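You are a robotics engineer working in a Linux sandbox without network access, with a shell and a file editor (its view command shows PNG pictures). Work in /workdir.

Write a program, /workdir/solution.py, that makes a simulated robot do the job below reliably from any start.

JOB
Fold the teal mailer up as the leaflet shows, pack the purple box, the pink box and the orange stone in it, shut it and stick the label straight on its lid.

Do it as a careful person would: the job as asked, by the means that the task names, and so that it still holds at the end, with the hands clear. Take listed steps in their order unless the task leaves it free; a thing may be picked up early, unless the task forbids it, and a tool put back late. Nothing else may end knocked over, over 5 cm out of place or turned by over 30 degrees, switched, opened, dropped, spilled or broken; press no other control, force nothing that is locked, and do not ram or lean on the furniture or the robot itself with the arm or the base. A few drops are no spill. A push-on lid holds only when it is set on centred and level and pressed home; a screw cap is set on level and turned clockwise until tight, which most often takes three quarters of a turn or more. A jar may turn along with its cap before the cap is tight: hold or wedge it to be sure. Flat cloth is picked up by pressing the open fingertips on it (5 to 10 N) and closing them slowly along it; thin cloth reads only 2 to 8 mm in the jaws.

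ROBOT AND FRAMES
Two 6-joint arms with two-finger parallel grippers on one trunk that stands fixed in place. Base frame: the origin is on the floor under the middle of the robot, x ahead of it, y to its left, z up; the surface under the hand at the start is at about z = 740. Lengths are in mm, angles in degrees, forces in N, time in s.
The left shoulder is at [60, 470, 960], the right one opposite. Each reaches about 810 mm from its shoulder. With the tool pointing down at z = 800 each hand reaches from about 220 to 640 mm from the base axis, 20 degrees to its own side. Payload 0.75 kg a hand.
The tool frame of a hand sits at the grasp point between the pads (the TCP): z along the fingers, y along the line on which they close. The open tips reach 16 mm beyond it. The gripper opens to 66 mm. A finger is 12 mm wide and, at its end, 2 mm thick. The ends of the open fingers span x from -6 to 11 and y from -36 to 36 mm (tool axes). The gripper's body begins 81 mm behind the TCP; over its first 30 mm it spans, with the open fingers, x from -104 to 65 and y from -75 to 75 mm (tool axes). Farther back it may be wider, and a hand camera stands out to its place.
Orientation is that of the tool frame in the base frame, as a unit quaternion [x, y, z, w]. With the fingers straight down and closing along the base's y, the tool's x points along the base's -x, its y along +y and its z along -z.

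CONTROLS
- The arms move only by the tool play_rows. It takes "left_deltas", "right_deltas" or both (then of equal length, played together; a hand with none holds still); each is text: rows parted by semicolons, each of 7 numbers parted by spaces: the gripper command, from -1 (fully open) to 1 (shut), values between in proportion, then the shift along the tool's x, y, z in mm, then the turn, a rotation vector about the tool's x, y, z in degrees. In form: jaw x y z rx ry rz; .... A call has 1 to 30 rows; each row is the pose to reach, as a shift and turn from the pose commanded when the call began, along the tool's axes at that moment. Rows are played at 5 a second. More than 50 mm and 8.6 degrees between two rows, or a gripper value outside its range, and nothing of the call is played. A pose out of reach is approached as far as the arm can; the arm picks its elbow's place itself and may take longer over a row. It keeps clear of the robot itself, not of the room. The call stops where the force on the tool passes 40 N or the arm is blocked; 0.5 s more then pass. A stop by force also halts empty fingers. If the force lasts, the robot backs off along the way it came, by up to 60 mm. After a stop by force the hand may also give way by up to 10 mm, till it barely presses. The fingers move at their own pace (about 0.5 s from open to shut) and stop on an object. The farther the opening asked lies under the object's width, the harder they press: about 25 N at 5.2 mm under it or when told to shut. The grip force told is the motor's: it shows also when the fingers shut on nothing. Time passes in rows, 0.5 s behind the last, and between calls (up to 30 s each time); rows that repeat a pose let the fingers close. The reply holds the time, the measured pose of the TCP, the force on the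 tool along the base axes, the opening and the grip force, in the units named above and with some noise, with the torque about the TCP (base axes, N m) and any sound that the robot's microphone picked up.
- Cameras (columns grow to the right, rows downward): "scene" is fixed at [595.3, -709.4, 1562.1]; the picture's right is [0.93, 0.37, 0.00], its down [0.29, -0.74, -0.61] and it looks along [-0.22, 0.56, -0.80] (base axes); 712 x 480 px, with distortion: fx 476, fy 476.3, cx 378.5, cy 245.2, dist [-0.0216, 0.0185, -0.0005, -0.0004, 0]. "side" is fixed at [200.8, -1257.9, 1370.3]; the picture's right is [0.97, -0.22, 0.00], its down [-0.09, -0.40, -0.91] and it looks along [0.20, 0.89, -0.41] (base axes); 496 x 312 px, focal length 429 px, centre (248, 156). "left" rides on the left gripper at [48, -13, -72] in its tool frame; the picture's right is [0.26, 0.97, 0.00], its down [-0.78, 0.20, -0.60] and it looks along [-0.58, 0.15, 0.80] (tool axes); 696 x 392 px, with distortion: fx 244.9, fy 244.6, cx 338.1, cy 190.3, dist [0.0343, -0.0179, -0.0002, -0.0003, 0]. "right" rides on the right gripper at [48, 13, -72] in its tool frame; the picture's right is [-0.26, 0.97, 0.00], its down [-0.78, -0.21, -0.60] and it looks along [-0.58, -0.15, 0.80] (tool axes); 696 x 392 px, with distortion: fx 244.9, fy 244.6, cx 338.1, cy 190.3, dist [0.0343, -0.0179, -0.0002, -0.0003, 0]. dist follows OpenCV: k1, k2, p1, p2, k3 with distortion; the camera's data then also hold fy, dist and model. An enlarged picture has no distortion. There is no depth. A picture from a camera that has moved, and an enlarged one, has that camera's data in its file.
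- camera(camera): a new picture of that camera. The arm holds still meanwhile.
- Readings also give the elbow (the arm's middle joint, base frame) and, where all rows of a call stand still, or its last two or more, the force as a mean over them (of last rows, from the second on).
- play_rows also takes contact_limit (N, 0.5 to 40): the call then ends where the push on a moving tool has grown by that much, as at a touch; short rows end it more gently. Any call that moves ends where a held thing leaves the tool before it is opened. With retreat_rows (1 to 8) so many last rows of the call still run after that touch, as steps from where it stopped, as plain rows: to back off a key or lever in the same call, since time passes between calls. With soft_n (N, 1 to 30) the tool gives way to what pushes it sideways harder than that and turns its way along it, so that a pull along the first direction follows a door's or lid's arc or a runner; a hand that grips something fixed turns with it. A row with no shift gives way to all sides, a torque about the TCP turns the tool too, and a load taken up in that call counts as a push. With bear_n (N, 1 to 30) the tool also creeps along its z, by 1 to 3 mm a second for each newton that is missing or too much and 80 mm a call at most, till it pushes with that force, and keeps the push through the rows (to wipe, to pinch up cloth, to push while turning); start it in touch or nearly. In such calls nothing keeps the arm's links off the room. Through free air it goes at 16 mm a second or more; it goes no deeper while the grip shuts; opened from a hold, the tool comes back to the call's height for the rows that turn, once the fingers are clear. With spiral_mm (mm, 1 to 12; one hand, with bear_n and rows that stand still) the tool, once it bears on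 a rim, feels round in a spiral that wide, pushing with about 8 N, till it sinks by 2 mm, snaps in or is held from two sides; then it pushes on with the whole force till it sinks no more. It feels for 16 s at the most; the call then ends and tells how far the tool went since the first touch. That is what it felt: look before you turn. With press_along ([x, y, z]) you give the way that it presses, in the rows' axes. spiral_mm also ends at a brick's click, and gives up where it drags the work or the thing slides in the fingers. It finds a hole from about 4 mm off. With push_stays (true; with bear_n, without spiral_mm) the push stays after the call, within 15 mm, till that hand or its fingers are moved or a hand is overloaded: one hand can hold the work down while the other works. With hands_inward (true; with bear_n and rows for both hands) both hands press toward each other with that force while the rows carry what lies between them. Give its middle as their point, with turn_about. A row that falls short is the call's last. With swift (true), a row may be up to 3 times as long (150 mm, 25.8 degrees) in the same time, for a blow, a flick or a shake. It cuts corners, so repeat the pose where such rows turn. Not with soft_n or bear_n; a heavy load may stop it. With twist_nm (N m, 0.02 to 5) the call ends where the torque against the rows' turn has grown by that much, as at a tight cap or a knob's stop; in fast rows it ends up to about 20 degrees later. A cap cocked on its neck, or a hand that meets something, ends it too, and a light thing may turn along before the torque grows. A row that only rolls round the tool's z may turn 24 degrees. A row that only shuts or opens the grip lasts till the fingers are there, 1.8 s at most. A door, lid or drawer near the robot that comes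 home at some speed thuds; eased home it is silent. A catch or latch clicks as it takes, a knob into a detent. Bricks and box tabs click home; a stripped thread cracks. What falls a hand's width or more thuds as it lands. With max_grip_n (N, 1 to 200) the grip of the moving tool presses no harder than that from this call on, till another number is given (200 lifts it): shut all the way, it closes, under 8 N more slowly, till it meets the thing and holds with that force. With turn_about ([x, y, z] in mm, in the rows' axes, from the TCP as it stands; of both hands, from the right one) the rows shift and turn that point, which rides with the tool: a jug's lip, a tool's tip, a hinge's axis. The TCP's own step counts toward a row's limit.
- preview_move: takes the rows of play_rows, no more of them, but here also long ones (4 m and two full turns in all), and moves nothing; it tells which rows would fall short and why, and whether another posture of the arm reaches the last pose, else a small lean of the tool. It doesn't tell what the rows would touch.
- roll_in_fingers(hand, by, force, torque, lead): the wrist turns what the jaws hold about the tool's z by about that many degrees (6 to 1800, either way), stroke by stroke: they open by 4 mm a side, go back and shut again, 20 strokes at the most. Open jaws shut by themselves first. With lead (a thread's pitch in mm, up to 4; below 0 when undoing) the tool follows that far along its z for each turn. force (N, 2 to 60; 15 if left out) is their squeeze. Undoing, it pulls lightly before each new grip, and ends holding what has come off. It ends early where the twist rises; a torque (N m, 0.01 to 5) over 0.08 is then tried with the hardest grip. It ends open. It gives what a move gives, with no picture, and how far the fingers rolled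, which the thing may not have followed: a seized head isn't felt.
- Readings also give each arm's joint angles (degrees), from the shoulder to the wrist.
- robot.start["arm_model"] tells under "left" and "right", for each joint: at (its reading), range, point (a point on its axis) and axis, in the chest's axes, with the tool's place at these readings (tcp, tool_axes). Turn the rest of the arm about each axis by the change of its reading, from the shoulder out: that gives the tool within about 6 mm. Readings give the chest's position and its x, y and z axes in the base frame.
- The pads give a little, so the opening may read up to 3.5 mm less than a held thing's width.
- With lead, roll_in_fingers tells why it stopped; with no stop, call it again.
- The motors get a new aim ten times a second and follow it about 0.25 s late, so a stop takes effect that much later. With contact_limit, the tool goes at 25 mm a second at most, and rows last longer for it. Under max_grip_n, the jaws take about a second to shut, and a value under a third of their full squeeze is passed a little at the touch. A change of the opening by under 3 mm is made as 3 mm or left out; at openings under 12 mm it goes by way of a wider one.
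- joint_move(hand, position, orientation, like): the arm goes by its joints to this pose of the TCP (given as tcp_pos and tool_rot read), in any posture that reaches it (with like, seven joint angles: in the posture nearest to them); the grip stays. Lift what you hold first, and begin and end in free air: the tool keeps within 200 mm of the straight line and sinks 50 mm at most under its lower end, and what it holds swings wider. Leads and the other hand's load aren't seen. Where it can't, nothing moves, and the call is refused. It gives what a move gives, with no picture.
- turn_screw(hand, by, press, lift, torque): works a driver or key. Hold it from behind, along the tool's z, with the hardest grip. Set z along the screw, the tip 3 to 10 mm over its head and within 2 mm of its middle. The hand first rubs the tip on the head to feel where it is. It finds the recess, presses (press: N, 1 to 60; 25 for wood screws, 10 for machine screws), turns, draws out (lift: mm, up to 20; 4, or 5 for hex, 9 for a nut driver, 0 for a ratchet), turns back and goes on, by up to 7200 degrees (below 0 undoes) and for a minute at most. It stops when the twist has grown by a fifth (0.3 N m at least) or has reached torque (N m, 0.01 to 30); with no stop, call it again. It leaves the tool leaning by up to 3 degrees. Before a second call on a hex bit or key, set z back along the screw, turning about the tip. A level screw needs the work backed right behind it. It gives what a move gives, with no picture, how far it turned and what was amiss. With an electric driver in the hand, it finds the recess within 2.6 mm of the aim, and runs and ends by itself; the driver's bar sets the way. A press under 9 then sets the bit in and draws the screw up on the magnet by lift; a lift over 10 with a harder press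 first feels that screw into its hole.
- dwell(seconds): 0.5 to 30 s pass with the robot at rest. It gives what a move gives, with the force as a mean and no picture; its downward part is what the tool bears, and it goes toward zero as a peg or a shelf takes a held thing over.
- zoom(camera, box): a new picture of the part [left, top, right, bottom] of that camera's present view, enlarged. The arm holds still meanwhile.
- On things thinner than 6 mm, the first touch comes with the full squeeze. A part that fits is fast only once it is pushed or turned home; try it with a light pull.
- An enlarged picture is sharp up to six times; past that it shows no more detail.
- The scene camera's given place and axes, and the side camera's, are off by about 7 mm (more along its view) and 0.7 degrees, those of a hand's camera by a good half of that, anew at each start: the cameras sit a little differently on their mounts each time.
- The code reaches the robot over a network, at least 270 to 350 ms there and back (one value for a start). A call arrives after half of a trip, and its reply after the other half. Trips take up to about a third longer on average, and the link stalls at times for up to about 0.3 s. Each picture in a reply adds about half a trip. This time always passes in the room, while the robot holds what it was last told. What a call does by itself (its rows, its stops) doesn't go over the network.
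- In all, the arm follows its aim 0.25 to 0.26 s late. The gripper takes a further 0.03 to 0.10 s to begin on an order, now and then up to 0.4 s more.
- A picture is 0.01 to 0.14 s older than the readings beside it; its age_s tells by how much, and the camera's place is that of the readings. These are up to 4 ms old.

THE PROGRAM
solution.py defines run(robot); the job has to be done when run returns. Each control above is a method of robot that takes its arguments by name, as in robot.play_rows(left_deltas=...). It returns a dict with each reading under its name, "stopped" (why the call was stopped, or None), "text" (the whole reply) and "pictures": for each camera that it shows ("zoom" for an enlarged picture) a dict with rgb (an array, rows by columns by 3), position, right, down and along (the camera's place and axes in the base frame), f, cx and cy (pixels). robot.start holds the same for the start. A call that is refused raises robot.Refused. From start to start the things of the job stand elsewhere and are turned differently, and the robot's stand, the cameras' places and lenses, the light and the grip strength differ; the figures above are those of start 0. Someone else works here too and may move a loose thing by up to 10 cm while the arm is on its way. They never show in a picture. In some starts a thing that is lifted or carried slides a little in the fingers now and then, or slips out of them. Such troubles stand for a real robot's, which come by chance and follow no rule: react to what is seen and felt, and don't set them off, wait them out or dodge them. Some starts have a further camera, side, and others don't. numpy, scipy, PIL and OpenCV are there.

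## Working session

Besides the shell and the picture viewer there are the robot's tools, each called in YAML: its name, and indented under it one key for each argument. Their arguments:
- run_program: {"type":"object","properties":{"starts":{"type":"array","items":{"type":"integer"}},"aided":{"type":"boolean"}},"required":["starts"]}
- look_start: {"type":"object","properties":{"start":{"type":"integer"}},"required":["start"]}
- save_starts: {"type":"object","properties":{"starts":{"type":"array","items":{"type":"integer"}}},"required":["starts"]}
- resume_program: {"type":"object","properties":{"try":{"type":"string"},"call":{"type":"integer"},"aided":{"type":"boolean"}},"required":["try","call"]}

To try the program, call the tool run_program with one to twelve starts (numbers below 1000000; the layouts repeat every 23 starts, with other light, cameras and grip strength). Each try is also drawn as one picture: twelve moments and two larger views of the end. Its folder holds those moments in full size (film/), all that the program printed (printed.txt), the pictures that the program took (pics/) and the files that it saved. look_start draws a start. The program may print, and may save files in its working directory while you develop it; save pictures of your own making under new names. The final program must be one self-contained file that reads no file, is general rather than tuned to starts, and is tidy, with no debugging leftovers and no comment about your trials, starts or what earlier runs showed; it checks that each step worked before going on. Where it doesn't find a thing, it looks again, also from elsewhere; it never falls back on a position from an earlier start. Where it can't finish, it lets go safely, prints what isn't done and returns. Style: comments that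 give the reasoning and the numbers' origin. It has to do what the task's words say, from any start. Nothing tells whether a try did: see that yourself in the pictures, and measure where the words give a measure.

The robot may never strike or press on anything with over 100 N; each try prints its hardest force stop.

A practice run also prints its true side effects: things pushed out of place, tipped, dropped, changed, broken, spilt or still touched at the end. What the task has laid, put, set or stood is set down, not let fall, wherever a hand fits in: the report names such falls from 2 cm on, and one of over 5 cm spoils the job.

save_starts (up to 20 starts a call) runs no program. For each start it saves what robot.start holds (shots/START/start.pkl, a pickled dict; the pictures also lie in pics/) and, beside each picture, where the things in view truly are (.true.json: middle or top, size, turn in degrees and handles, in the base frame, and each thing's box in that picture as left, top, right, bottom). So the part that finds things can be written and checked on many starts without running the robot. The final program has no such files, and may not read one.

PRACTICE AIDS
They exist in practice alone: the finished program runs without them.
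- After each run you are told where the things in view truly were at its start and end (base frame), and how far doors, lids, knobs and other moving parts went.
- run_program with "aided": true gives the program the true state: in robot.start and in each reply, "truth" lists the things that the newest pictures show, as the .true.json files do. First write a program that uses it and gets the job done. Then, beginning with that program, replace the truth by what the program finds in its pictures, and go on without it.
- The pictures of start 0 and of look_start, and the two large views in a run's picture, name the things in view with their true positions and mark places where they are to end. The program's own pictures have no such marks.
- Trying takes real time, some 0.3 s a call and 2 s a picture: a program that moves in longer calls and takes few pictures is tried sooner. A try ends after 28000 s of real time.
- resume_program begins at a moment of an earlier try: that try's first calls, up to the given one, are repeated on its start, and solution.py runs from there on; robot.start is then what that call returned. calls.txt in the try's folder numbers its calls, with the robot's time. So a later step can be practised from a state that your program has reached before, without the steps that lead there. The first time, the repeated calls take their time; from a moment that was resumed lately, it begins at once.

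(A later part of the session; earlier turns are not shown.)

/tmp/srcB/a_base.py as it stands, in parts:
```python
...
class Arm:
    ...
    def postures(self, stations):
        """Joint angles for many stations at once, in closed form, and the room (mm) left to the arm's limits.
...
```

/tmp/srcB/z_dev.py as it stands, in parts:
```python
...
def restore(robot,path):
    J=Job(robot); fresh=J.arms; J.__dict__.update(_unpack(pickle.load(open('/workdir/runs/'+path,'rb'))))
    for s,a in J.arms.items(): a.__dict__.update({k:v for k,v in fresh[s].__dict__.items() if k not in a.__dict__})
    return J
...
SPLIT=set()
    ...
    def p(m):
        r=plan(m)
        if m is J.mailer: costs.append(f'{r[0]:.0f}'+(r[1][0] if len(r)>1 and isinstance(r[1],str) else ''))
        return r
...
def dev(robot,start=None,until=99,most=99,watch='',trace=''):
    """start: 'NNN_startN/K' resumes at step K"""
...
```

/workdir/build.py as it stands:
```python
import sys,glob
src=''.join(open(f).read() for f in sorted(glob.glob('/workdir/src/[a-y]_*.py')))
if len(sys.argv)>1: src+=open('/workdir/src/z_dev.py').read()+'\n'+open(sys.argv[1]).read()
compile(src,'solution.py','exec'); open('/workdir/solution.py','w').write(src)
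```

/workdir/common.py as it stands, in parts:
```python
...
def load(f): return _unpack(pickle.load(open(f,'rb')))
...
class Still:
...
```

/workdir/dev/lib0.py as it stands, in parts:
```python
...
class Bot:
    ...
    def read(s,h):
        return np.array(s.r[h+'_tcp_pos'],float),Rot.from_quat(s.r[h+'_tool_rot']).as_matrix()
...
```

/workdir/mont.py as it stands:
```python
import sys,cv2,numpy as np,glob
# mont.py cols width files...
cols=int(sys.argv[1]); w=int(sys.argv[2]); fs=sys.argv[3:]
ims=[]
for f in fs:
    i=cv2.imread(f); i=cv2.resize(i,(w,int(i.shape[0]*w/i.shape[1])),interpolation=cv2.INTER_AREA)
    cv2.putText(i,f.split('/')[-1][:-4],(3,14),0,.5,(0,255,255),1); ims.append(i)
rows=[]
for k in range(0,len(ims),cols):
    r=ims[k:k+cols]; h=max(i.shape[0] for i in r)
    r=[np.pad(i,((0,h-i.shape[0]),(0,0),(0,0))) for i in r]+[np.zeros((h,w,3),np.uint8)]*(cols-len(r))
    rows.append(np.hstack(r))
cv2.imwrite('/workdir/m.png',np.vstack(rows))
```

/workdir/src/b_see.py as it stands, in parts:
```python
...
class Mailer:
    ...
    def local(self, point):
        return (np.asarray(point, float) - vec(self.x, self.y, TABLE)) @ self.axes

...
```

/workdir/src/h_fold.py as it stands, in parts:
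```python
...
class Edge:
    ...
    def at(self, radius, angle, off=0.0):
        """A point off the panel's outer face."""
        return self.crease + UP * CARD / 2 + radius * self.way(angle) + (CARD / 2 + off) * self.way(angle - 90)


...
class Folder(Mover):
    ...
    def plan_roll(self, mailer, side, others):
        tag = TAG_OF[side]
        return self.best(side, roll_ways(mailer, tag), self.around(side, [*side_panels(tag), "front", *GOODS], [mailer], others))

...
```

View /workdir/m.png

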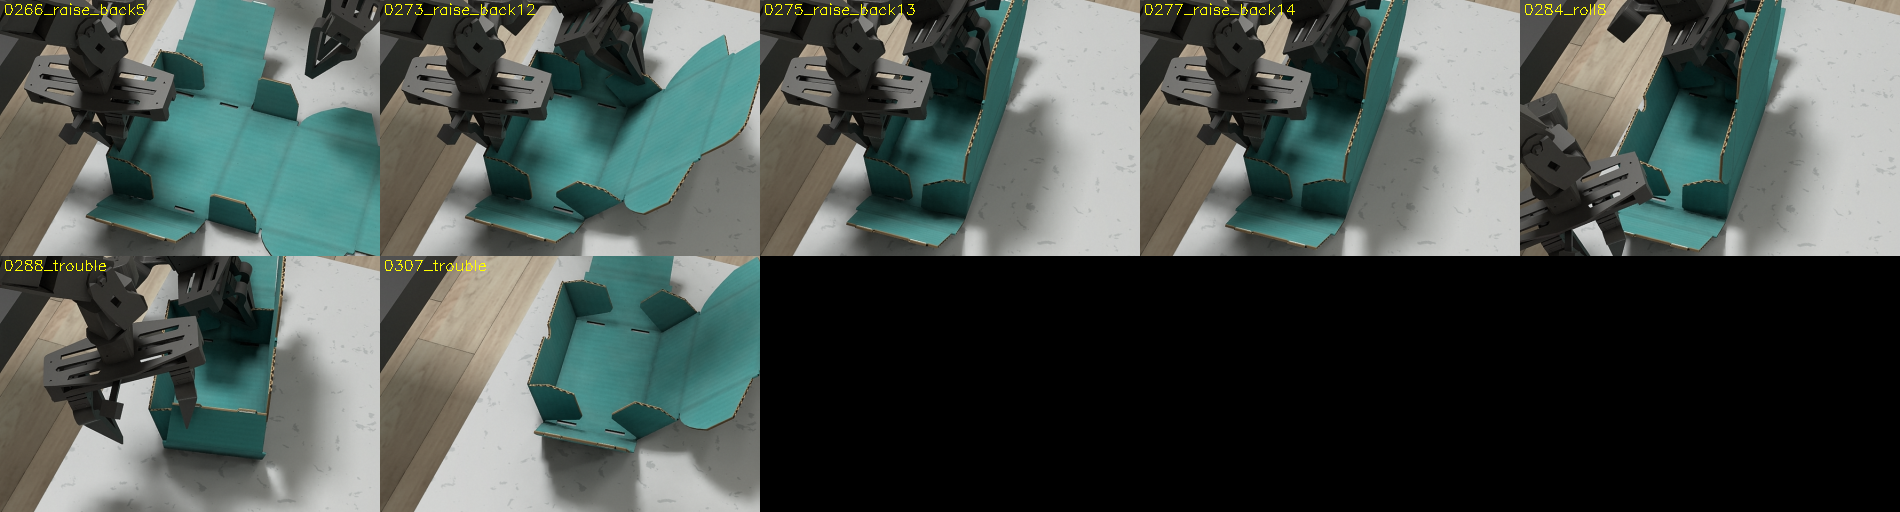

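```bash
cd /workdir && cat > /tmp/t.py <<'E'
exec(open('/workdir/common.py').read())
J=restore(Still(),'100_start22/ck_10.pkl')
d=load(sorted(glob.glob('/workdir/runs/100_start22/v/025*loc.pkl'))[0]); m=J.mailer=d['after']
P=pickle.load(open('/workdir/runs/100_start22/plays.pkl','rb')); print([p['n'] for p in P[-8:]])
c,st=J.plan_roll(m,'right',[])
a=J.arms['right']; q,room=a.postures(st)
for s,qq,r in zip(st,q,room):
    o=33*(1-s[2]); print(m.local(s[0]-s[1][:,1]*o/2),m.local(s[0]+s[1][:,1]*o/2),round(o),qq.round(),round(r))
E
python3 /tmp/t.py; grep -n "^25[45]" runs/100_start22/calls.txt | cut -c1-2500
```

```text
[248, 249, 250, 252, 253, 259, 260, 262]
[210.6 -27.7  96.6] [220.4 -43.7  89.8] 20 [  36.   18.  112.   11.   31. -110.] 64
[210.6 -27.7  46.6] [220.4 -43.7  39.8] 20 [  36.   24.  113.   14.   23. -114.] 40
[195.7 -27.7  67.8] [205.5 -43.7  61.1] 20 [  38.   22.  111.   11.   27. -109.] 51
[176.7 -27.7  85.4] [186.4 -43.7  78.7] 20 [  41.   21.  109.    8.   30. -103.] 61
[154.3 -27.7  98.6] [164.1 -43.7  91.8] 20 [ 44.  21. 106.   6.  33. -99.] 70
[129.7 -27.7 106.7] [139.5 -43.7 100. ] 20 [ 47.  22. 102.   4.  36. -94.] 77
[103.9 -27.7 109.5] [113.7 -43.7 102.7] 20 [ 50.  24.  98.   2.  37. -90.] 82
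[ 82.5 -27.7 108.8] [104.6 -63.8  93.5] 45 [ 52.  25.  98.   1.  37. -87.] 80
[ 66.  -27.7 101.7] [ 98.3 -80.7  79.4] 66 [ 54.  26.  99.  -0.  35. -84.] 75
[ 53.  -27.7  89.1] [ 85.3 -80.7  66.7] 66 [ 55.  28.  97.  -1.  34. -82.] 73
[ 45.4 -27.7  72.7] [ 77.7 -80.7  50.4] 66 [ 56.  31.  96.  -2.  33. -81.] 68
[ 43.8 -27.7  61.1] [ 76.1 -80.7  38.8] 66 [ 56.  33.  96.  -2.  31. -81.] 63
[ 43.8 -19.7  61.1] [ 61.4 -48.6  48.9] 36 [ 55.  35.  90.  -1.  35. -82.] 74
[ 43.8 -19.7  61.1] [ 61.4 -48.6  48.9] 36 [ 55.  35.  90.  -1.  35. -82.] 74
[ 43.8 -19.7  61.1] [ 61.4 -48.6  48.9] 36 [ 55.  35.  90.  -1.  35. -82.] 74
[ 44.3 -19.7  52.7] [ 61.9 -48.6  40.6] 36 [ 55.  36.  90.  -1.  33. -82.] 70
[ 46.7 -19.7  43.1] [ 64.3 -48.6  30.9] 36 [ 55.  37.  91.  -1.  32. -82.] 66
[ 46.7 -19.7  43.1] [ 64.3 -48.6  30.9] 36 [ 55.  37.  91.  -1.  32. -82.] 66
[ 46.7 -27.7  43.1] [ 79.  -80.7  20.7] 66 [ 56.  34.  97.  -2.  28. -81.] 55
[ 46.7 -27.7  43.1] [ 79.  -80.7  20.7] 66 [ 56.  34.  97.  -2.  28. -81.] 55
[ 47.1 -27.7  42.2] [ 96.5 -65.7  20.4] 66 [  54.   34.   97.   -1.   28. -103.] 54
[ 47.6 -27.7  41.3] [108.4 -45.6  22.7] 66 [  53.   35.   96.    0.   29. -126.] 56
[ 47.1 -27.7  42.3] [103.  -24.4  30.9] 57 [  52.   36.   93.    1.   31. -146.] 62
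[ 51.3 -27.7  34.7] [ 96.  -25.5  27.1] 45 [  53.   37.   92.   -3.   32. -142.] 66
[ 56.9 -27.7  28.3] [ 95.  -26.2  23.2] 39 [  54.   38.   91.   -6.   33. -139.] 69
[ 64.2 -27.7  22.8] [ 95.  -26.8  19.8] 31 [  54.   39.   91.   -9.   35. -136.] 74
[ 71.2 -27.7  19.4] [ 95.  -27.2  17.8] 24 [  55.   39.   90.  -11.   36. -134.] 78
[ 90.  -27.7  18. ] [ 90.  -27.7  18. ] 0 [  54.   38.   91.  -11.   35. -135.] 75
[ 90.  -27.7  18. ] [ 90.  -27.7  18. ] 0 [  52.   37.   94.   -6.   31. -141.] 62
[ 90.  -27.7  18. ] [ 90.  -27.7  18. ] 0 [  57.   41.   86.  -19.   45. -127.] 77
254:254 698.3 s zoom
255:255 704.6 s play_rows
```

```bash
cd /workdir && cat > x.py <<'E'
def run(robot):
    SPLIT.add('roll9'); PREVIEW.add('roll')
    dev(robot, start='100_start22/10', most=1, watch='roll', until=11)
E
python3 build.py x.py
```

```text
(no output)
```

resume_program:
  try: "100_start22"
  call: 229
  aided: true

```text
start 22: the program ran to its end; ended at 718 s after 47 calls; force stops 0; side effects: parcel left back ear is still touched; parcel right inner is still touched; picture: runs/101_start22/film.png
truly, at the start (base frame, mm): teal mailer middle [352.0, -22.0, 741.0], turned -92.0 degrees; purple box middle [481.0, 242.0, 748.0], turned -166.0 degrees; teal mailer inside top [356.0, -22.0, 743.0], turned -92.0 degrees; pink box middle [259.0, -388.0, 748.0], turned -93.0 degrees; orange stone middle [404.0, -512.0, 749.0], turned -100.0 degrees; label middle [342.0, -363.0, 815.0], turned -90.0 degrees; label feeder middle [379.0, -364.0, 777.0], turned -90.0 degrees; teal mailer right inner wall middle [347.0, -209.0, 741.0], turned to 0.0 degrees (shut 90.0, open 0.0); teal mailer front wall middle [271.0, -20.0, 741.0], turned to -0.0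 degrees (shut 90.0, open 0.0); teal mailer right wall top middle [348.0, -177.0, 741.0], turned to 0.0 degrees (shut 90.0, open 0.0); teal mailer left front ear middle [275.0, 93.0, 741.0], turned to -0.0 degrees (shut 90.0, open 0.0); teal mailer left outer wall middle [355.0, 100.0, 741.0], turned to -0.0 degrees (shut 90.0, open 0.0); teal mailer right outer wall middle [349.0, -145.0, 741.0], turned to -0.0 degrees (shut 90.0, open 0.0); teal mailer left wall top middle [356.0, 133.0, 741.0], turned to 0.0 degrees (shut 90.0, open 0.0); teal mailer right front ear middle [269.0, -133.0, 741.0], turned to -0.0 degrees (shut 90.0, open 0.0); teal mailer back wall middle [434.0, -24.0, 741.0], turned to -0.0 degrees (shut 90.0, open 0.0)
truly, at the end (base frame, mm): teal mailer middle [411.0, 41.0, 742.0], turned -67.0 degrees; purple box middle [481.0, 242.0, 748.0], turned -166.0 degrees; teal mailer inside top [415.0, 42.0, 744.0], turned -67.0 degrees; pink box middle [268.0, -509.0, 748.0], turned 89.0 degrees; orange stone middle [404.0, -512.0, 749.0], turned -100.0 degrees; label middle [342.0, -363.0, 815.0], turned -90.0 degrees; teal mailer left back ear middle [402.0, 136.0, 768.0], turned to 87.0 degrees (shut 90.0, open 0.0); teal mailer left outer wall middle [365.0, 150.0, 756.0], turned to 30.0 degrees (shut 90.0, open 0.0); teal mailer left wall top middle [354.0, 176.0, 772.0], turned to 1.3 degrees (shut 90.0, open 0.0); teal mailer left front ear middle [339.0, 108.0, 775.0], turned to 89.6 degrees (shut 90.0, open 0.0); teal mailer right inner wall middle [461.0, -77.0, 829.0], turned to 8.8 degrees (shut 90.0, open 0.0); teal mailer left lid wing middle [414.0, 155.0, 851.0], turned to 1.3 degrees (shut 90.0, open 0.0); teal mailer left inner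 wall middle [343.0, 201.0, 789.0], turned to 1.3 degrees (shut 90.0, open 0.0); teal mailer right wall top middle [458.0, -71.0, 798.0], turned to 7.1 degrees (shut 90.0, open 0.0); teal mailer right front ear middle [409.0, -59.0, 777.0], turned to 87.2 degrees (shut 90.0, open 0.0); teal mailer back wall middle [458.0, 61.0, 771.0], turned to 92.1 degrees (shut 90.0, open 0.0)
truly, parts that move: teal mailer right inner wall turns from 90 (shut) to 0 (open) degrees: 0 at the start, 0 to 15.4 on the way, 8.8 at the end; teal mailer front wall turns from 90 (shut) to 0 (open) degrees: -0 at the start, -0 to 137 on the way, 70.7 at the end; teal mailer right wall top turns from 90 (shut) to 0 (open) degrees: 0 at the start, 0 to 13.8 on the way, 7.1 at the end; teal mailer left front ear turns from 90 (shut) to 0 (open) degrees: -0 at the start, -3.4 to 171.6 on the way, 89.6 at the end; teal mailer left outer wall turns from 90 (shut) to 0 (open) degrees: -0 at the start, -2 to 75.4 on the way, 30 at the end; teal mailer right outer wall turns from 90 (shut) to 0 (open) degrees: -0 at the start, -2.2 to 74.5 on the way, 51.9 at the end; teal mailer left wall top turns from 90 (shut) to 0 (open) degrees: 0 at the start, 0 to 8 on the way, 1.3 at the end; teal mailer right front ear turns from 90 (shut) to 0 (open) degrees: -0 at the start, -3.4 to 167 on the way, 87.2 at the end
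While raising the walls and rolling the sides: the right arm stopped short: stopped in row 3 (right hand): the arm was blocked; the commanded pose is now the measured one.
```

```bash
cd /workdir && W=200 ./L 5 380 | grep -v 'preview.*every row\|preview.*all rows' | head -70
```

```text
/workdir/runs/101_start22
STEP 10 @229 raising the walls and rolling the sides t=640 cpu=1
    229 plan raise the walls 53l
    247 loc (390,27,-75) d4 e(-1.1,2.0,-0.2) 331:0.83 ba92/93 beL84/88
    251 roll8 r A [220.6 -44.2  39.5] B [210.7 -28.2  46.4] lag [ 0.2 -0.5 -0.3] F [0. 1. 2.] o 20.0 0.0
         tray[2. 2.]0.2 ba93 feL90 beL88 oL34 oR34
    255 roll9 r A [207.  -43.2  60.1] B [197.2 -27.1  66.9] lag [ 1.5  0.6 -1. ] F [ 1. -0. -3.] o 20.0 0.0
         tray[2. 2.]0.2 ba93 feL90 beL88 oL34 oR41
    258 roll9 r A [188.1 -42.6  78.1] B [178.4 -26.5  84.8] lag [ 1.7  1.2 -0.6] F [ 0.  1. -4.] o 20.0 0.0
         tray[2. 2.]0.2 ba93 feL90 beL88 oL34 oR52
    261 roll9 r A [166.5 -42.4  92. ] B [156.7 -26.3  98.8] lag [2.4 1.4 0.2] F [-0. -0. -4.] o 20.0 0.1
         tray[2. 2.]0.2 ba93 feL90 beL88 oL34 feR87 tR4 iR3
    264 roll9 r A [155.  -37.2  99.3] B [146.  -21.3 105.6] lag [15.9  6.5 -0.9] F [ 9. -7.  2.] o 19.4 0.1
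         tray[2. 4.]1.2 ba93 feL90 beL88 oL34 feR87 tR8 iR9
    267 roll9 r A [151.4 -23.6 102.6] B [143.4  -8.  108.7] lag [38.6 19.9 -0.5] F [18. -9.  7.] o 18.6 0.1
         tray[ 2. 10.]5.2 ba93 feL90 beL88 oL33 feR87 tR12 iR13
    270 roll9 r A [154.9 -32.3  96.2] B [138.6   5.5 110.6] lag [53.2 32.4  2.3] F [22. -7. 10.] o 43.6 0.0
         tray[-2. 18.]7.2 ba93 feL90 beL88 oL32 feR87 tR14 iR15
  ! 273 stopped in row 3 (right hand): the arm was blocked; the commanded pose is now the measured one None 
    275 roll9 r A [160.5 -42.9  83.4] B [138.8  15.5 104.6] lag [-0.2  0.2  0.3] F [ 2. -0.  0.] o 65.8 0.0
  TROUBLE 275 the right arm stopped short: stopped in row 3 (right hand): the arm was blocked; the commanded pose is now the measured one ['build_tray', 'roll', 'go', 'play', 'send']
While raising the walls and rolling the sides: the right arm stopped short: stopped in row 3 (right hand): the arm was blocked; the commanded pose is now the measured one.
```

```bash
cd /workdir && ls runs/101_start22/s/; python3 mont.py 3 640 runs/101_start22/s/025[2-9]*.png runs/101_start22/s/026[0-9]*.png
```

```text
0253_roll8.png
0256_roll9.png
0259_roll9.png
0262_roll9.png
0265_roll9.png
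0268_roll9.png
0271_roll9.png
0276_trouble.png
```

View /workdir/m.png

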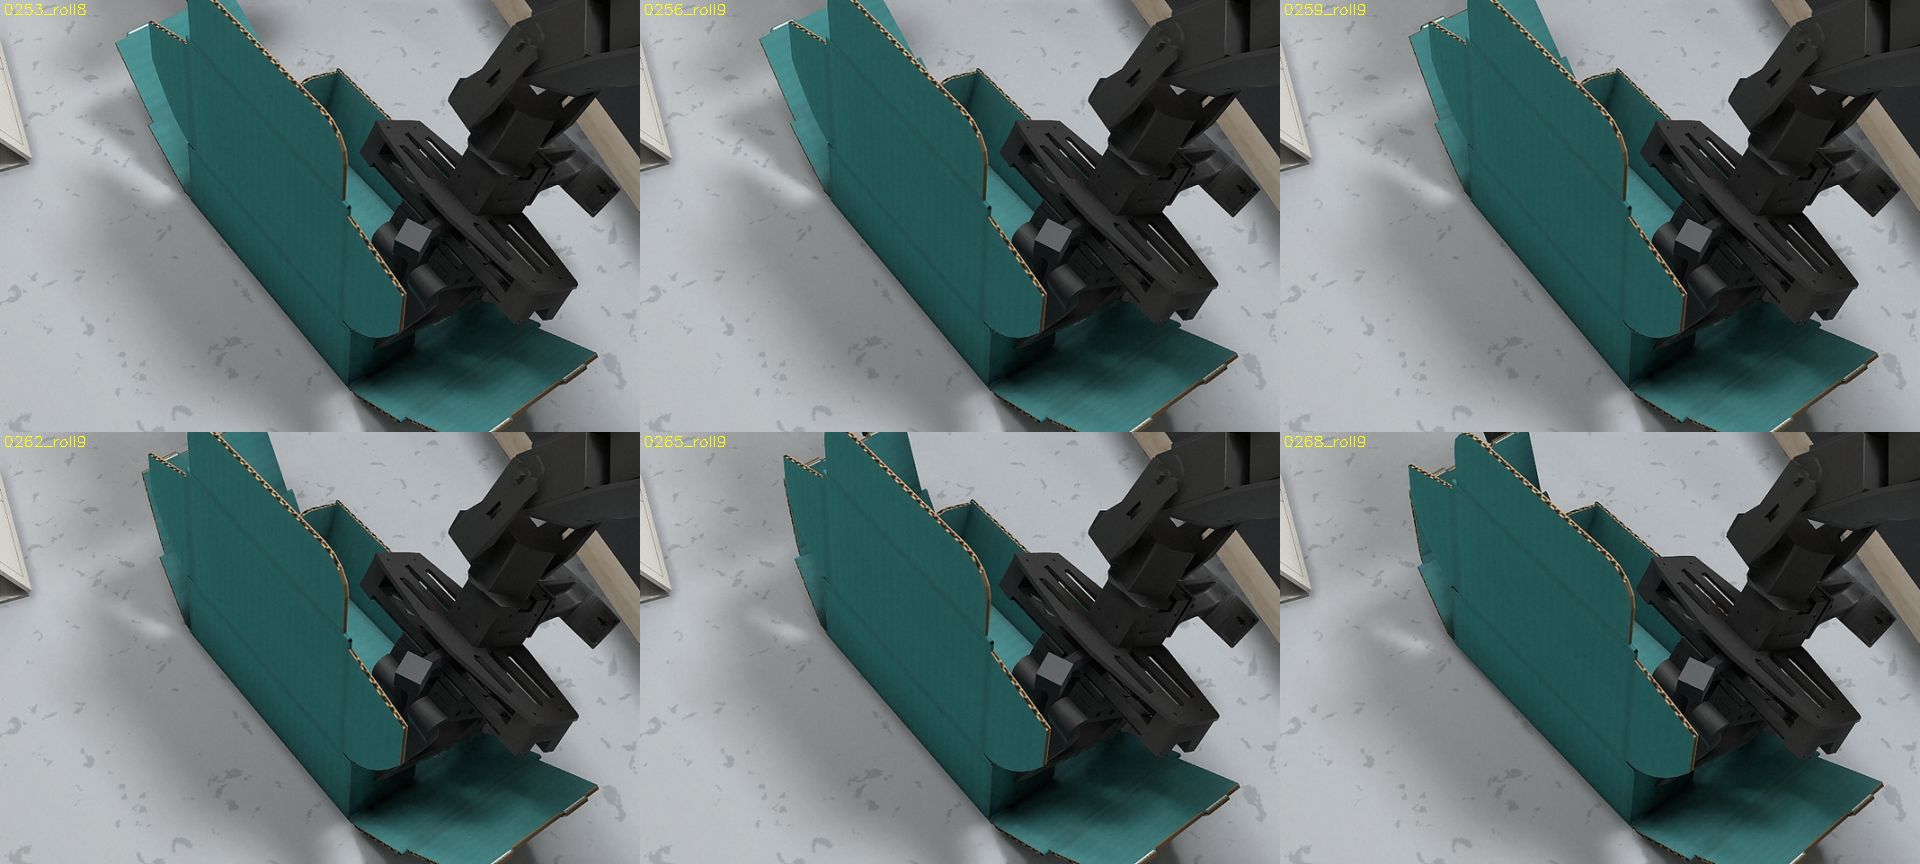

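```bash
cd /workdir && cat > x.py <<'E'
def run(robot):
    SPLIT.add('roll9')
    global snap; old=snap; snap=lambda J,tag='': old(J,tag,J.mailer.at(110,0,70),130)
    dev(robot, start='100_start0/10', most=1, watch='roll', until=11)
E
python3 build.py x.py
```

```text
(no output)
```

resume_program:
  try: "100_start0"
  call: 246
  aided: true

```text
start 0: the program ran to its end; ended at 844 s after 118 calls; force stops 0; side effects: parcel left back ear is still touched; picture: runs/102_start0/film.png
truly, at the start (base frame, mm): teal mailer middle [381.0, 49.0, 741.0], turned -98.0 degrees; purple box middle [580.0, 199.0, 748.0], turned 20.0 degrees; teal mailer inside top [385.0, 48.0, 743.0], turned -98.0 degrees; pink box middle [355.0, -234.0, 748.0], turned 34.0 degrees; orange stone middle [581.0, -182.0, 749.0], turned 150.0 degrees; label middle [453.0, -355.0, 815.0], turned -90.0 degrees; teal mailer front wall middle [301.0, 59.0, 741.0], turned to -0.0 degrees (shut 90.0, open 0.0); teal mailer left front ear middle [316.0, 171.0, 741.0], turned to -0.0 degrees (shut 90.0, open 0.0); teal mailer left outer wall middle [397.0, 170.0, 741.0], turned to -0.0 degrees (shut 90.0, open 0.0); teal mailer back wall middle [462.0, 38.0, 741.0], turned to -0.0 degrees (shut 90.0, open 0.0); teal mailer right front ear middle [287.0, -53.0, 741.0], turned to -0.0 degrees (shut 90.0, open 0.0); teal mailer right outer wall middle [365.0, -73.0, 741.0], turned to -0.0 degrees (shut 90.0, open 0.0); teal mailer left wall top middle [401.0, 202.0, 741.0], turned to 0.0 degrees (shut 90.0, open 0.0); teal mailer left back ear middle [475.0, 150.0, 741.0], turned to 0.0 degrees (shut 90.0, open 0.0); teal mailer right inner wall middle [357.0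, -136.0, 741.0], turned to 0.0 degrees (shut 90.0, open 0.0); teal mailer right wall top middle [361.0, -105.0, 741.0], turned to 0.0 degrees (shut 90.0, open 0.0)
truly, at the end (base frame, mm): teal mailer middle [380.0, 74.0, 742.0], turned -84.0 degrees; purple box middle [639.0, 287.0, 748.0], turned 0.0 degrees; teal mailer inside top [384.0, 74.0, 743.0], turned -84.0 degrees; pink box middle [369.0, -488.0, 748.0], turned 1.0 degrees; orange stone middle [581.0, -182.0, 749.0], turned 150.0 degrees; label middle [453.0, -355.0, 815.0], turned -90.0 degrees; teal mailer left back ear middle [399.0, 167.0, 768.0], turned to 86.8 degrees (shut 90.0, open 0.0); teal mailer left outer wall middle [367.0, 192.0, 755.0], turned to 27.7 degrees (shut 90.0, open 0.0); teal mailer left wall top middle [364.0, 220.0, 770.0], turned to 1.2 degrees (shut 90.0, open 0.0); teal mailer left front ear middle [329.0, 160.0, 776.0], turned to 86.8 degrees (shut 90.0, open 0.0); teal mailer right inner wall middle [391.0, -28.0, 804.0], turned to 68.0 degrees (shut 90.0, open 0.0); teal mailer left lid wing middle [418.0, 182.0, 851.0], turned to 1.2 degrees (shut 90.0, open 0.0); teal mailer right lid wing middle [441.0, -23.0, 851.0], turned to -1.5 degrees (shut 90.0, open 0.0); teal mailer right front ear middle [348.0, -22.0, 776.0], turned to 85.5 degrees (shut 90.0, open 0.0); teal mailer left inner wall middle [361.0, 248.0, 786.0], turned to 1.2 degrees (shut 90.0, open 0.0); teal mailer right wall top middle [394.0, -55.0, 791.0], turned to 40.1 degrees (shut 90.0, open 0.0)
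truly, parts that move: teal mailer front wall turns from 90 (shut) to 0 (open) degrees: -0 at the start, -0 to 134 on the way, 79.6 at the end; teal mailer left front ear turns from 90 (shut) to 0 (open) degrees: -0 at the start, -0.1 to 166.4 on the way, 86.8 at the end; teal mailer left outer wall turns from 90 (shut) to 0 (open) degrees: -0 at the start, -0 to 77.5 on the way, 27.7 at the end; teal mailer back wall turns from 90 (shut) to 0 (open) degrees: -0 at the start, -0.1 to 89.1 on the way, 89.1 at the end; teal mailer right front ear turns from 90 (shut) to 0 (open) degrees: -0 at the start, -0.1 to 163.6 on the way, 85.5 at the end; teal mailer right outer wall turns from 90 (shut) to 0 (open) degrees: -0 at the start, -0.5 to 90.4 on the way, 52.7 at the end; teal mailer left wall top turns from 90 (shut) to 0 (open) degrees: 0 at the start, 0 to 7.5 on the way, 1.2 at the end; teal mailer left back ear turns from 90 (shut) to 0 (open) degrees: 0 at the start, 0 to 162.1 on the way, 86.8 at the end
While raising the walls and rolling the sides: the tabs of the right side have not clicked home.
```

```bash
cd /workdir && W=200 ./L 4 480 | tail -22
```

```text
    338 roll11 r A [ 96.7 -24.5  25.1] B [ 87.7 -24.2  24.6] lag [-2.9 12.2 18. ] F [ 7. -2. 17.] o 9.0 18.6
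         tray[-8.  5.]3.7 feL87 beL86 oL28 feR90 beR90 oR90 tR63 iR117
    343 roll21 r A [ 88.1 -19.5  69.9] B [ 88.1 -19.5  69.9] lag [ 0.4  0.2 -0.1] F [ 1. -1.  1.] o 0.0 18.7
         tray[-8.  5.]2.7 feL87 beL86 oL28 feR84 beR88 oR52 tR45 iR67
    345 roll22 r A [ 85.8 -19.2  64.3] B [ 85.8 -19.2  64.3] lag [-14.2  10.6  30.2] F [-4.  2. 24.] o 0.0 19.1
         tray[-8.  5.]2.7 feL87 beL86 oL28 feR88 beR88 oR54 tR37 iR79
    347 roll23 r A [ 87.9 -20.1 103. ] B [ 87.9 -20.1 103. ] lag [ 0.2 -0.5  0.9] F [ 0.  1. -2.] o 0.0 19.4
         tray[-8.  5.]2.7 feL87 beL86 oL28 feR86 tR40 iR68
    350 roll21 r A [86.5 10.6 70.4] B [86.5 10.6 70.4] lag [-1.   0.5  0.4] F [ 1. -0.  1.] o 0.0 19.1
         tray[-8.  4.]2.7 feL87 beL86 oL28 feR86 beR88 oR51 tR42 iR68
    352 roll22 r A [86.3 10.  63.4] B [86.3 10.  63.4] lag [-16.   18.1  40. ] F [-2.  3. 31.] o 0.0 19.7
         tray[-8.  4.]2.7 feL87 beL86 oL28 feR85 beR88 oR51 tR36 iR80
    354 roll23 r A [ 89.1   9.3 102. ] B [ 89.1   9.3 102. ] lag [ 1.6 -0.8 -0. ] F [ 0.  1. -2.] o 0.0 18.8
         tray[-8.  4.]2.7 feL87 beL87 oL28 feR86 tR41 iR68
    358 roll21 r A [ 87.8 -18.4  68.6] B [ 87.8 -18.4  68.6] lag [ 0.1  1.3 -1.5] F [-1. -0.  2.] o 0.0 19.0
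         tray[-8.  4.]2.7 feL87 beL87 oL28 feR86 beR88 oR50 tR45 iR68
    360 roll22 r A [ 85.6 -18.6  63.8] B [ 85.6 -18.6  63.8] lag [-20.8  16.6  43.3] F [-7.  5. 34.] o 0.0 19.2
         tray[-8.  4.]2.7 feL87 beL87 oL28 feR90 beR88 oR53 tR34 iR82
    362 roll23 r A [ 88.6 -20.3 102.7] B [ 88.6 -20.3 102.7] lag [ 0.9 -0.7  0.7] F [-5.  3. -3.] o 0.0 18.5
         tray[-8.  4.]2.7 feL87 beL87 oL28 feR86 tR40 iR68
  TROUBLE 363 the tabs of the right side have not clicked home ['build_tray', 'roll']
While raising the walls and rolling the sides: the tabs of the right side have not clicked home.
```

View /workdir/m.png

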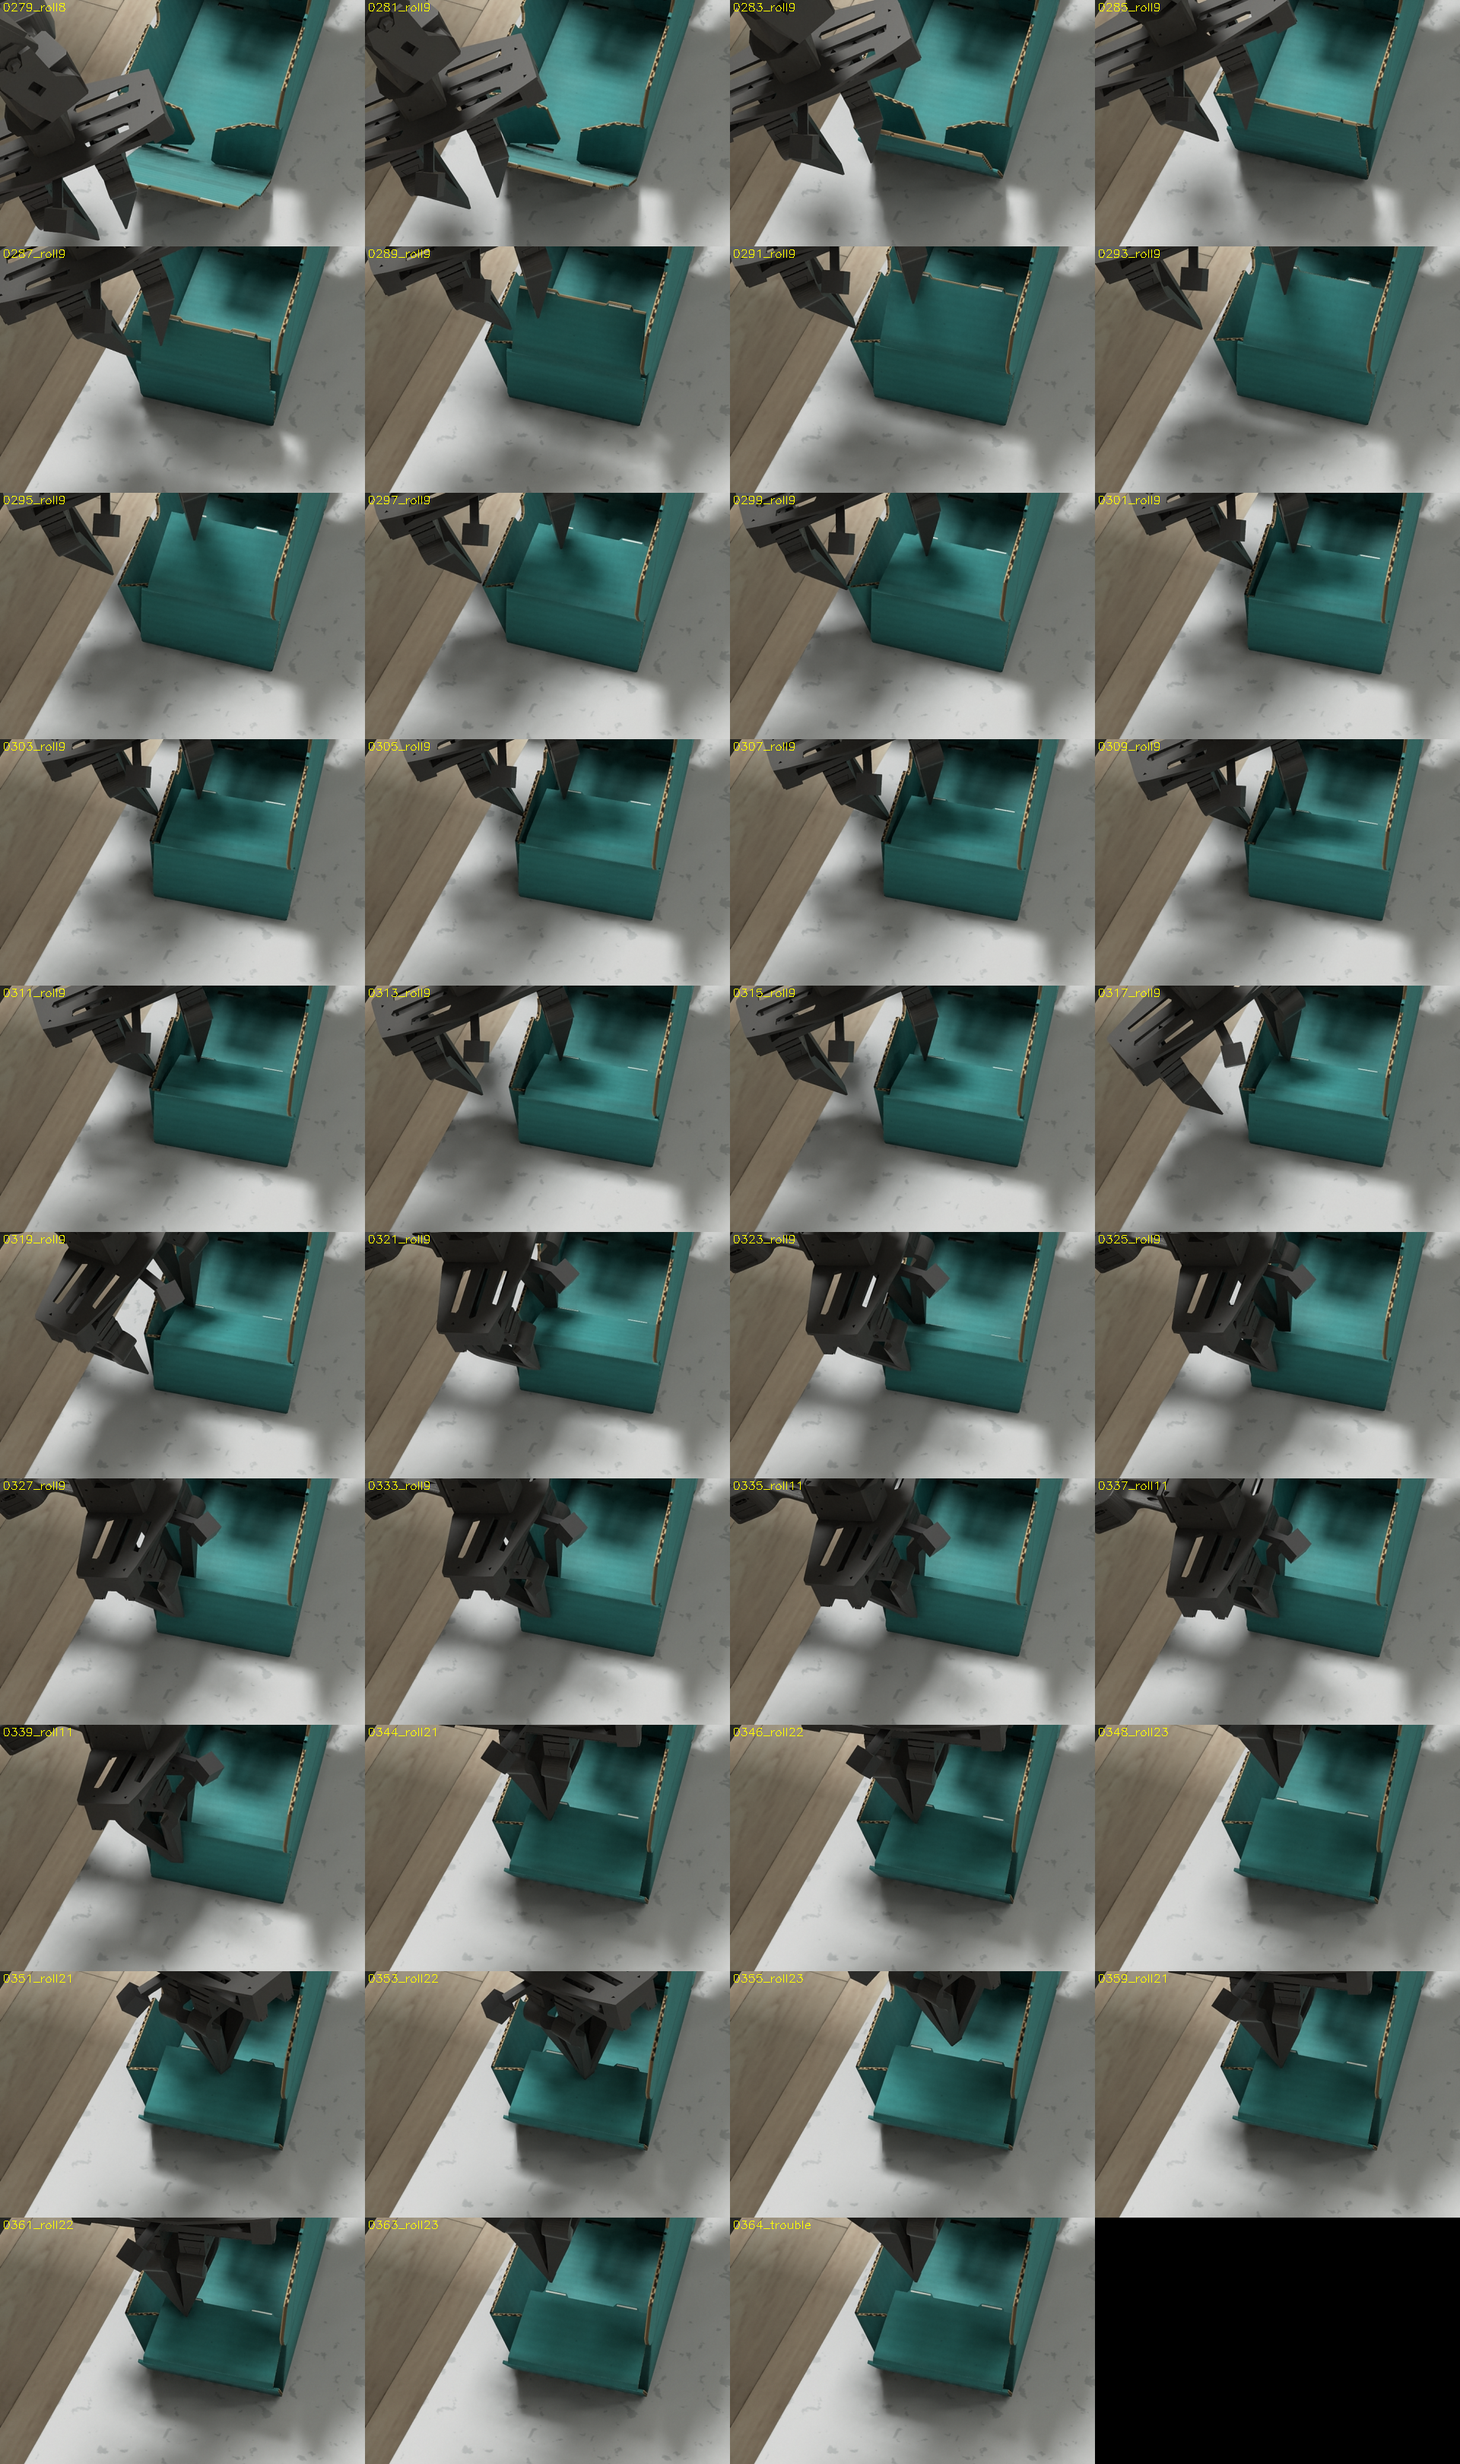

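```bash
cd /workdir && sed -n '/roll8/,/343 roll21/p' runs/102_start0/log.txt | paste - - | sed 's/  */ /g; s/feL87 beL8. oL28//' | cut -c1-190; grep -n -i "tab\|seat" src_old1/* dev/* 2>/dev/null | head -20
```

```text
 277 roll8 r A [218.3 -46.7 42.7] B [208.5 -30.5 49.6] lag [-0.5 0.4 -0. ] F [0. 0. 2.] o 20.1 0.0	 tray[-5. 0.]0.7 ba87 feL87 beL87 oL36 oR36
 280 roll9 r A [205.9 -46.6 62.4] B [196.2 -30.4 69.2] lag [ 2.2 0.5 -0.7] F [ 1. 1. -4.] o 20.1 0.0	 tray[-5. 0.]1.7 ba88 feL87 beL87 oL36 oR42
 282 roll9 r A [187.8 -46. 80. ] B [178.1 -29.8 86.9] lag [3. 1.1 0.2] F [ 0. 0. -3.] o 20.1 0.0	 tray[-5. 0.]1.7 ba88 feL87 beL87 oL36 feR85
 284 roll9 r A [166.1 -45.9 92.2] B [156.3 -29.7 99. ] lag [ 3.2 1.1 -0.2] F [ 4. -4. 1.] o 20.1 0.1	 tray[-5. 0.]1.7 ba88 feL87 beL87 oL36 feR85 tR4 iR3
 286 roll9 r A [142.7 -46. 99.9] B [133. -29.7 106.6] lag [ 3.8 1.1 -0.3] F [ 5. -3. 1.] o 20.1 0.1	 tray[-5. 0.]1.7 ba88 feL87 beL87 oL36 feR85 tR5 iR4
 288 roll9 r A [117. -44.8 103. ] B [107.1 -28.6 109.8] lag [3.2 2.2 0.3] F [ 4. -2. 2.] o 20.1 0.1	 tray[-5. 1.]1.7 ba89 feL87 beL87 oL35 feR87 tR6 iR5
 290 roll9 r A [108.4 -62.9 92.1] B [ 86.7 -26.6 107.5] lag [ 3.9 4.2 -1.4] F [ 5. -3. 1.] o 45.0 0.0	 tray[-5. 1.]1.7 ba89 feL87 beL86 oL35 feR90 tR10 iR9
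 292 roll9 r A [102.8 -78.7 80.2] B [ 71.5 -25.2 103. ] lag [4.9 5.4 1. ] F [ 4. -1. 2.] o 66.0 0.1	 tray[-6. 0.]1.7 feL87 beL87 oL35 feR92 oR90 tR23 iR13
 294 roll9 r A [ 87.6 -78.9 66.9] B [ 56. -26. 89.7] lag [2.6 5. 0.4] F [ 6. -2. 1.] o 65.7 0.0	 tray[-6. 0.]1.7 feL87 beL87 oL35 feR94 oR90 tR45 iR13
 296 roll9 r A [ 80.8 -79.2 51.2] B [ 48.8 -26. 73.8] lag [3.2 4.8 0.9] F [ 5. -2. 4.] o 66.0 0.0	 tray[-6. 0.]1.7 fr68 feL87 beL87 oL35 feR98 oR90 tR62 iR16
 298 roll9 r A [ 78.4 -79.1 41.6] B [ 46.7 -25.9 64.4] lag [2.5 4.9 3.1] F [ 5. -2. 4.] o 66.0 0.0	 tray[-6. 0.]1.7 fr68 feL87 beL87 oL35 feR100 oR90 tR66 iR24
 300 roll9 r A [ 57.7 -52.9 50.5] B [ 41.8 -27.1 61.2] lag [-1.9 -4.4 0. ] F [ 5. -4. 2.] o 32.1 0.3	 tray[-4. 6.]4.7 fr85 feL87 beL85 oL32 feR90 tR66 iR26
 302 roll9 r A [ 57.4 -52.1 50.7] B [ 41.6 -26.3 61.3] lag [-2.2 -3.6 0.2] F [ 6. -4. 2.] o 32.1 0.2	 tray[-4. 6.]4.7 fr85 feL87 beL84 oL31 feR90 tR66 iR26
 304 roll9 r A [ 57.3 -51.8 50.7] B [ 41.5 -26. 61.3] lag [-2.2 -3.3 0.2] F [ 4. -4. 1.] o 32.1 0.7	 tray[-4. 6.]4.7 fr85 feL87 beL84 oL30 feR90 oR90 tR66 iR26
 306 roll9 r A [ 55.7 -50.8 44.9] B [ 39.9 -25.2 56. ] lag [-4.4 -2.3 3.1] F [-2. -1. 3.] o 32.1 0.4	 tray[-4. 6.]4.7 fr86 feL87 beL84 oL30 feR90 oR90 tR73 iR27
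 308 roll9 r A [ 58. -50.8 35.4] B [ 42. -25. 46.7] lag [-4.5 -2.3 3.3] F [-2. -0. 3.] o 32.4 0.9	 tray[-4. 6.]4.7 fr84 feL87 beL84 oL29 feR89 oR89 tR83 iR27
 310 roll9 r A [ 58.5 -50.8 34.9] B [ 42.5 -25. 46.1] lag [-4. -2.2 2.8] F [-1. 0. 3.] o 32.4 0.9	 tray[-4. 6.]4.7 fr84 feL87 beL84 oL29 feR89 oR89 tR84 iR27
 312 roll9 r A [ 77.2 -79.1 26.2] B [ 45.1 -26.4 49.6] lag [-1.7 4.7 6. ] F [-6. 4. 0.] o 66.0 0.0	 tray[-4. 6.]4.7 fr80 feL87 beL84 oL29 feR88 oR85 tR77 iR34
 314 roll9 r A [ 77.3 -80. 26.4] B [ 45.1 -27.3 49.8] lag [-1.7 3.8 6.2] F [-6. 4. -1.] o 66.0 0.1	 tray[-4. 6.]4.7 fr80 feL87 beL84 oL29 feR88 oR85 tR77 iR34
 316 roll9 r A [ 93.9 -67.6 24. ] B [ 44.6 -29.8 46.5] lag [-2.6 1.2 4. ] F [-4. 2. -0.] o 66.0 0.0	 tray[-4. 6.]4.7 fr80  feR90 oR87 tR77 iR36
 318 roll9 r A [106.2 -48.6 25.7] B [ 45.6 -30.7 44.9] lag [-2.1 0.2 3.2] F [-6. 3. -2.] o 66.0 0.1	 tray[-4. 6.]4.7 fr80  feR90 oR86 tR77 iR36
 320 roll9 r A [103.5 -29.5 31.1] B [ 47.4 -32.7 42.4] lag [ 0.3 -1.9 0.1] F [ 4. -3. 2.] o 57.3 0.2	 tray[-4. 6.]4.7 fr80  feR90 oR88 tR78 iR38
 322 roll9 r A [100.9 -25.5 28.2] B [ 57. -27.2 35.2] lag [5.2 3.4 0.8] F [ 7. -4. 6.] o 44.4 3.1	 tray[-5. 7.]4.7 fr80  feR96 beR91 oR90 tR75 iR53
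 324 roll9 r A [ 99.5 -24.4 25.6] B [ 61.4 -25.3 30.5] lag [4.4 5.3 2.3] F [ 3. -1. 4.] o 38.4 0.2	 tray[-8. 7.]4.7 fr80  feR90 beR89 oR88 tR73 iR66
 326 roll9 r A [ 97.4 -23.7 25.4] B [ 67.6 -24. 28.5] lag [2.8 6.5 5.6] F [ 6. -3. 6.] o 30.0 2.9	 tray[-8. 8.]4.7  feR92 beR90 oR90 tR71 iR78
 ! 328 stopped in row 1 (right hand): the held thing left the tool; the commanded pose is now the measured one None 	 332 roll9 r A [ 96.8 -22.6 25. ] B [ 73.7 -22.6 26.7] lag [2.1 8. 7.2] F
 tray[-9. 7.]3.7  feR89 beR89 oR89 tR68 iR91	 334 roll11 r A [ 94.6 -21.4 24.1] B [ 83.9 -21.1 25.2] lag [-7. 14.7 17.9] F [-8. 8. 15.] o 10.8 22.6
 tray[-9. 7.]3.7  feR90 beR90 oR90 tR66 iR112	 336 roll11 r A [ 95.5 -23.9 24.3] B [ 84.8 -24.1 26. ] lag [-6.7 11.8 18.6] F [-10. 8. 7.] o 10.8 23.3
 tray[-8. 5.]3.7  feR90 beR90 oR90 tR66 iR113	 338 roll11 r A [ 96.7 -24.5 25.1] B [ 87.7 -24.2 24.6] lag [-2.9 12.2 18. ] F [ 7. -2. 17.] o 9.0 18.6
 tray[-8. 5.]3.7  feR90 beR90 oR90 tR63 iR117	 343 roll21 r A [ 88.1 -19.5 69.9] B [ 88.1 -19.5 69.9] lag [ 0.4 0.2 -0.1] F [ 1. -1. 1.] o 0.0 18.7
src_old1/a_base.py:10:TABLE = 740.0
src_old1/a_base.py:83:# (shift, turn), and the camera's seat on the hand (shift, turn).
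src_old1/a_base.py:84:ZERO, LOAD_PLAY, MOVE_PLAY, FOOT, SEAT = slice(0, 6), slice(6, 12), slice(12, 18), slice(18, 24), slice(24, 30)
src_old1/a_base.py:192:        seat = (self.error if error is None else error)[SEAT]
src_old1/a_base.py:194:        return tcp + R @ (self.lens + seat[:3]), R @ turned(seat[3:]) @ self.lens_axes
src_old1/b_see.py:143:        """A point of the box's frame (z above the table) in the robot's frame."""
src_old1/b_see.py:144:        return self.axes @ vec(x, y, z) + vec(self.x, self.y, TABLE)
src_old1/b_see.py:147:        return (np.asarray(point, float) - vec(self.x, self.y, TABLE)) @ self.axes
src_old1/b_see.py:151:        frames = {"floor": (self.axes, vec(self.x, self.y, TABLE + CARD / 2))}
src_old1/b_things.py:8:FEED = TABLE + 75        # the height at which the feeder offers the label
src_old1/b_things.py:9:WHOLE_TABLE = ((150, -750), (800, 650))
src_old1/b_things.py:63:        return vote([view.seen(np.where(view.teal > 0.13, 1.0, -1.0 * (view.red > 75)), points + UP * (TABLE + CARD)) for view in views])
src_old1/b_things.py:67:    score, place, yaw = match(evidence, pattern, WHOLE_TABLE, range(0, 360, 4), 5)
src_old1/b_things.py:79:def find_goods(views, name, area=WHOLE_TABLE, base=TABLE):
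src_old1/b_things.py:94:def find_label(views, area=WHOLE_TABLE):
src_old1/b_things.py:114:        feet, best = level_grid(area, cell, TABLE).reshape(-1, 1, 3), (-np.inf, None, None)
src_old1/b_things.py:128:def find_table(views, mailer):
src_old1/b_things.py:129:    """The corners of the table's top within reach: the light grey oblong, square to the robot, that the blank lies on."""
src_old1/b_things.py:130:    points = level_grid(((100, -900), (650, 900)), 4, TABLE)
src_old1/b_things.py:132:    # The blank may hang over the edge, so it does not count. Other things cover only a part of any line across the table.
```

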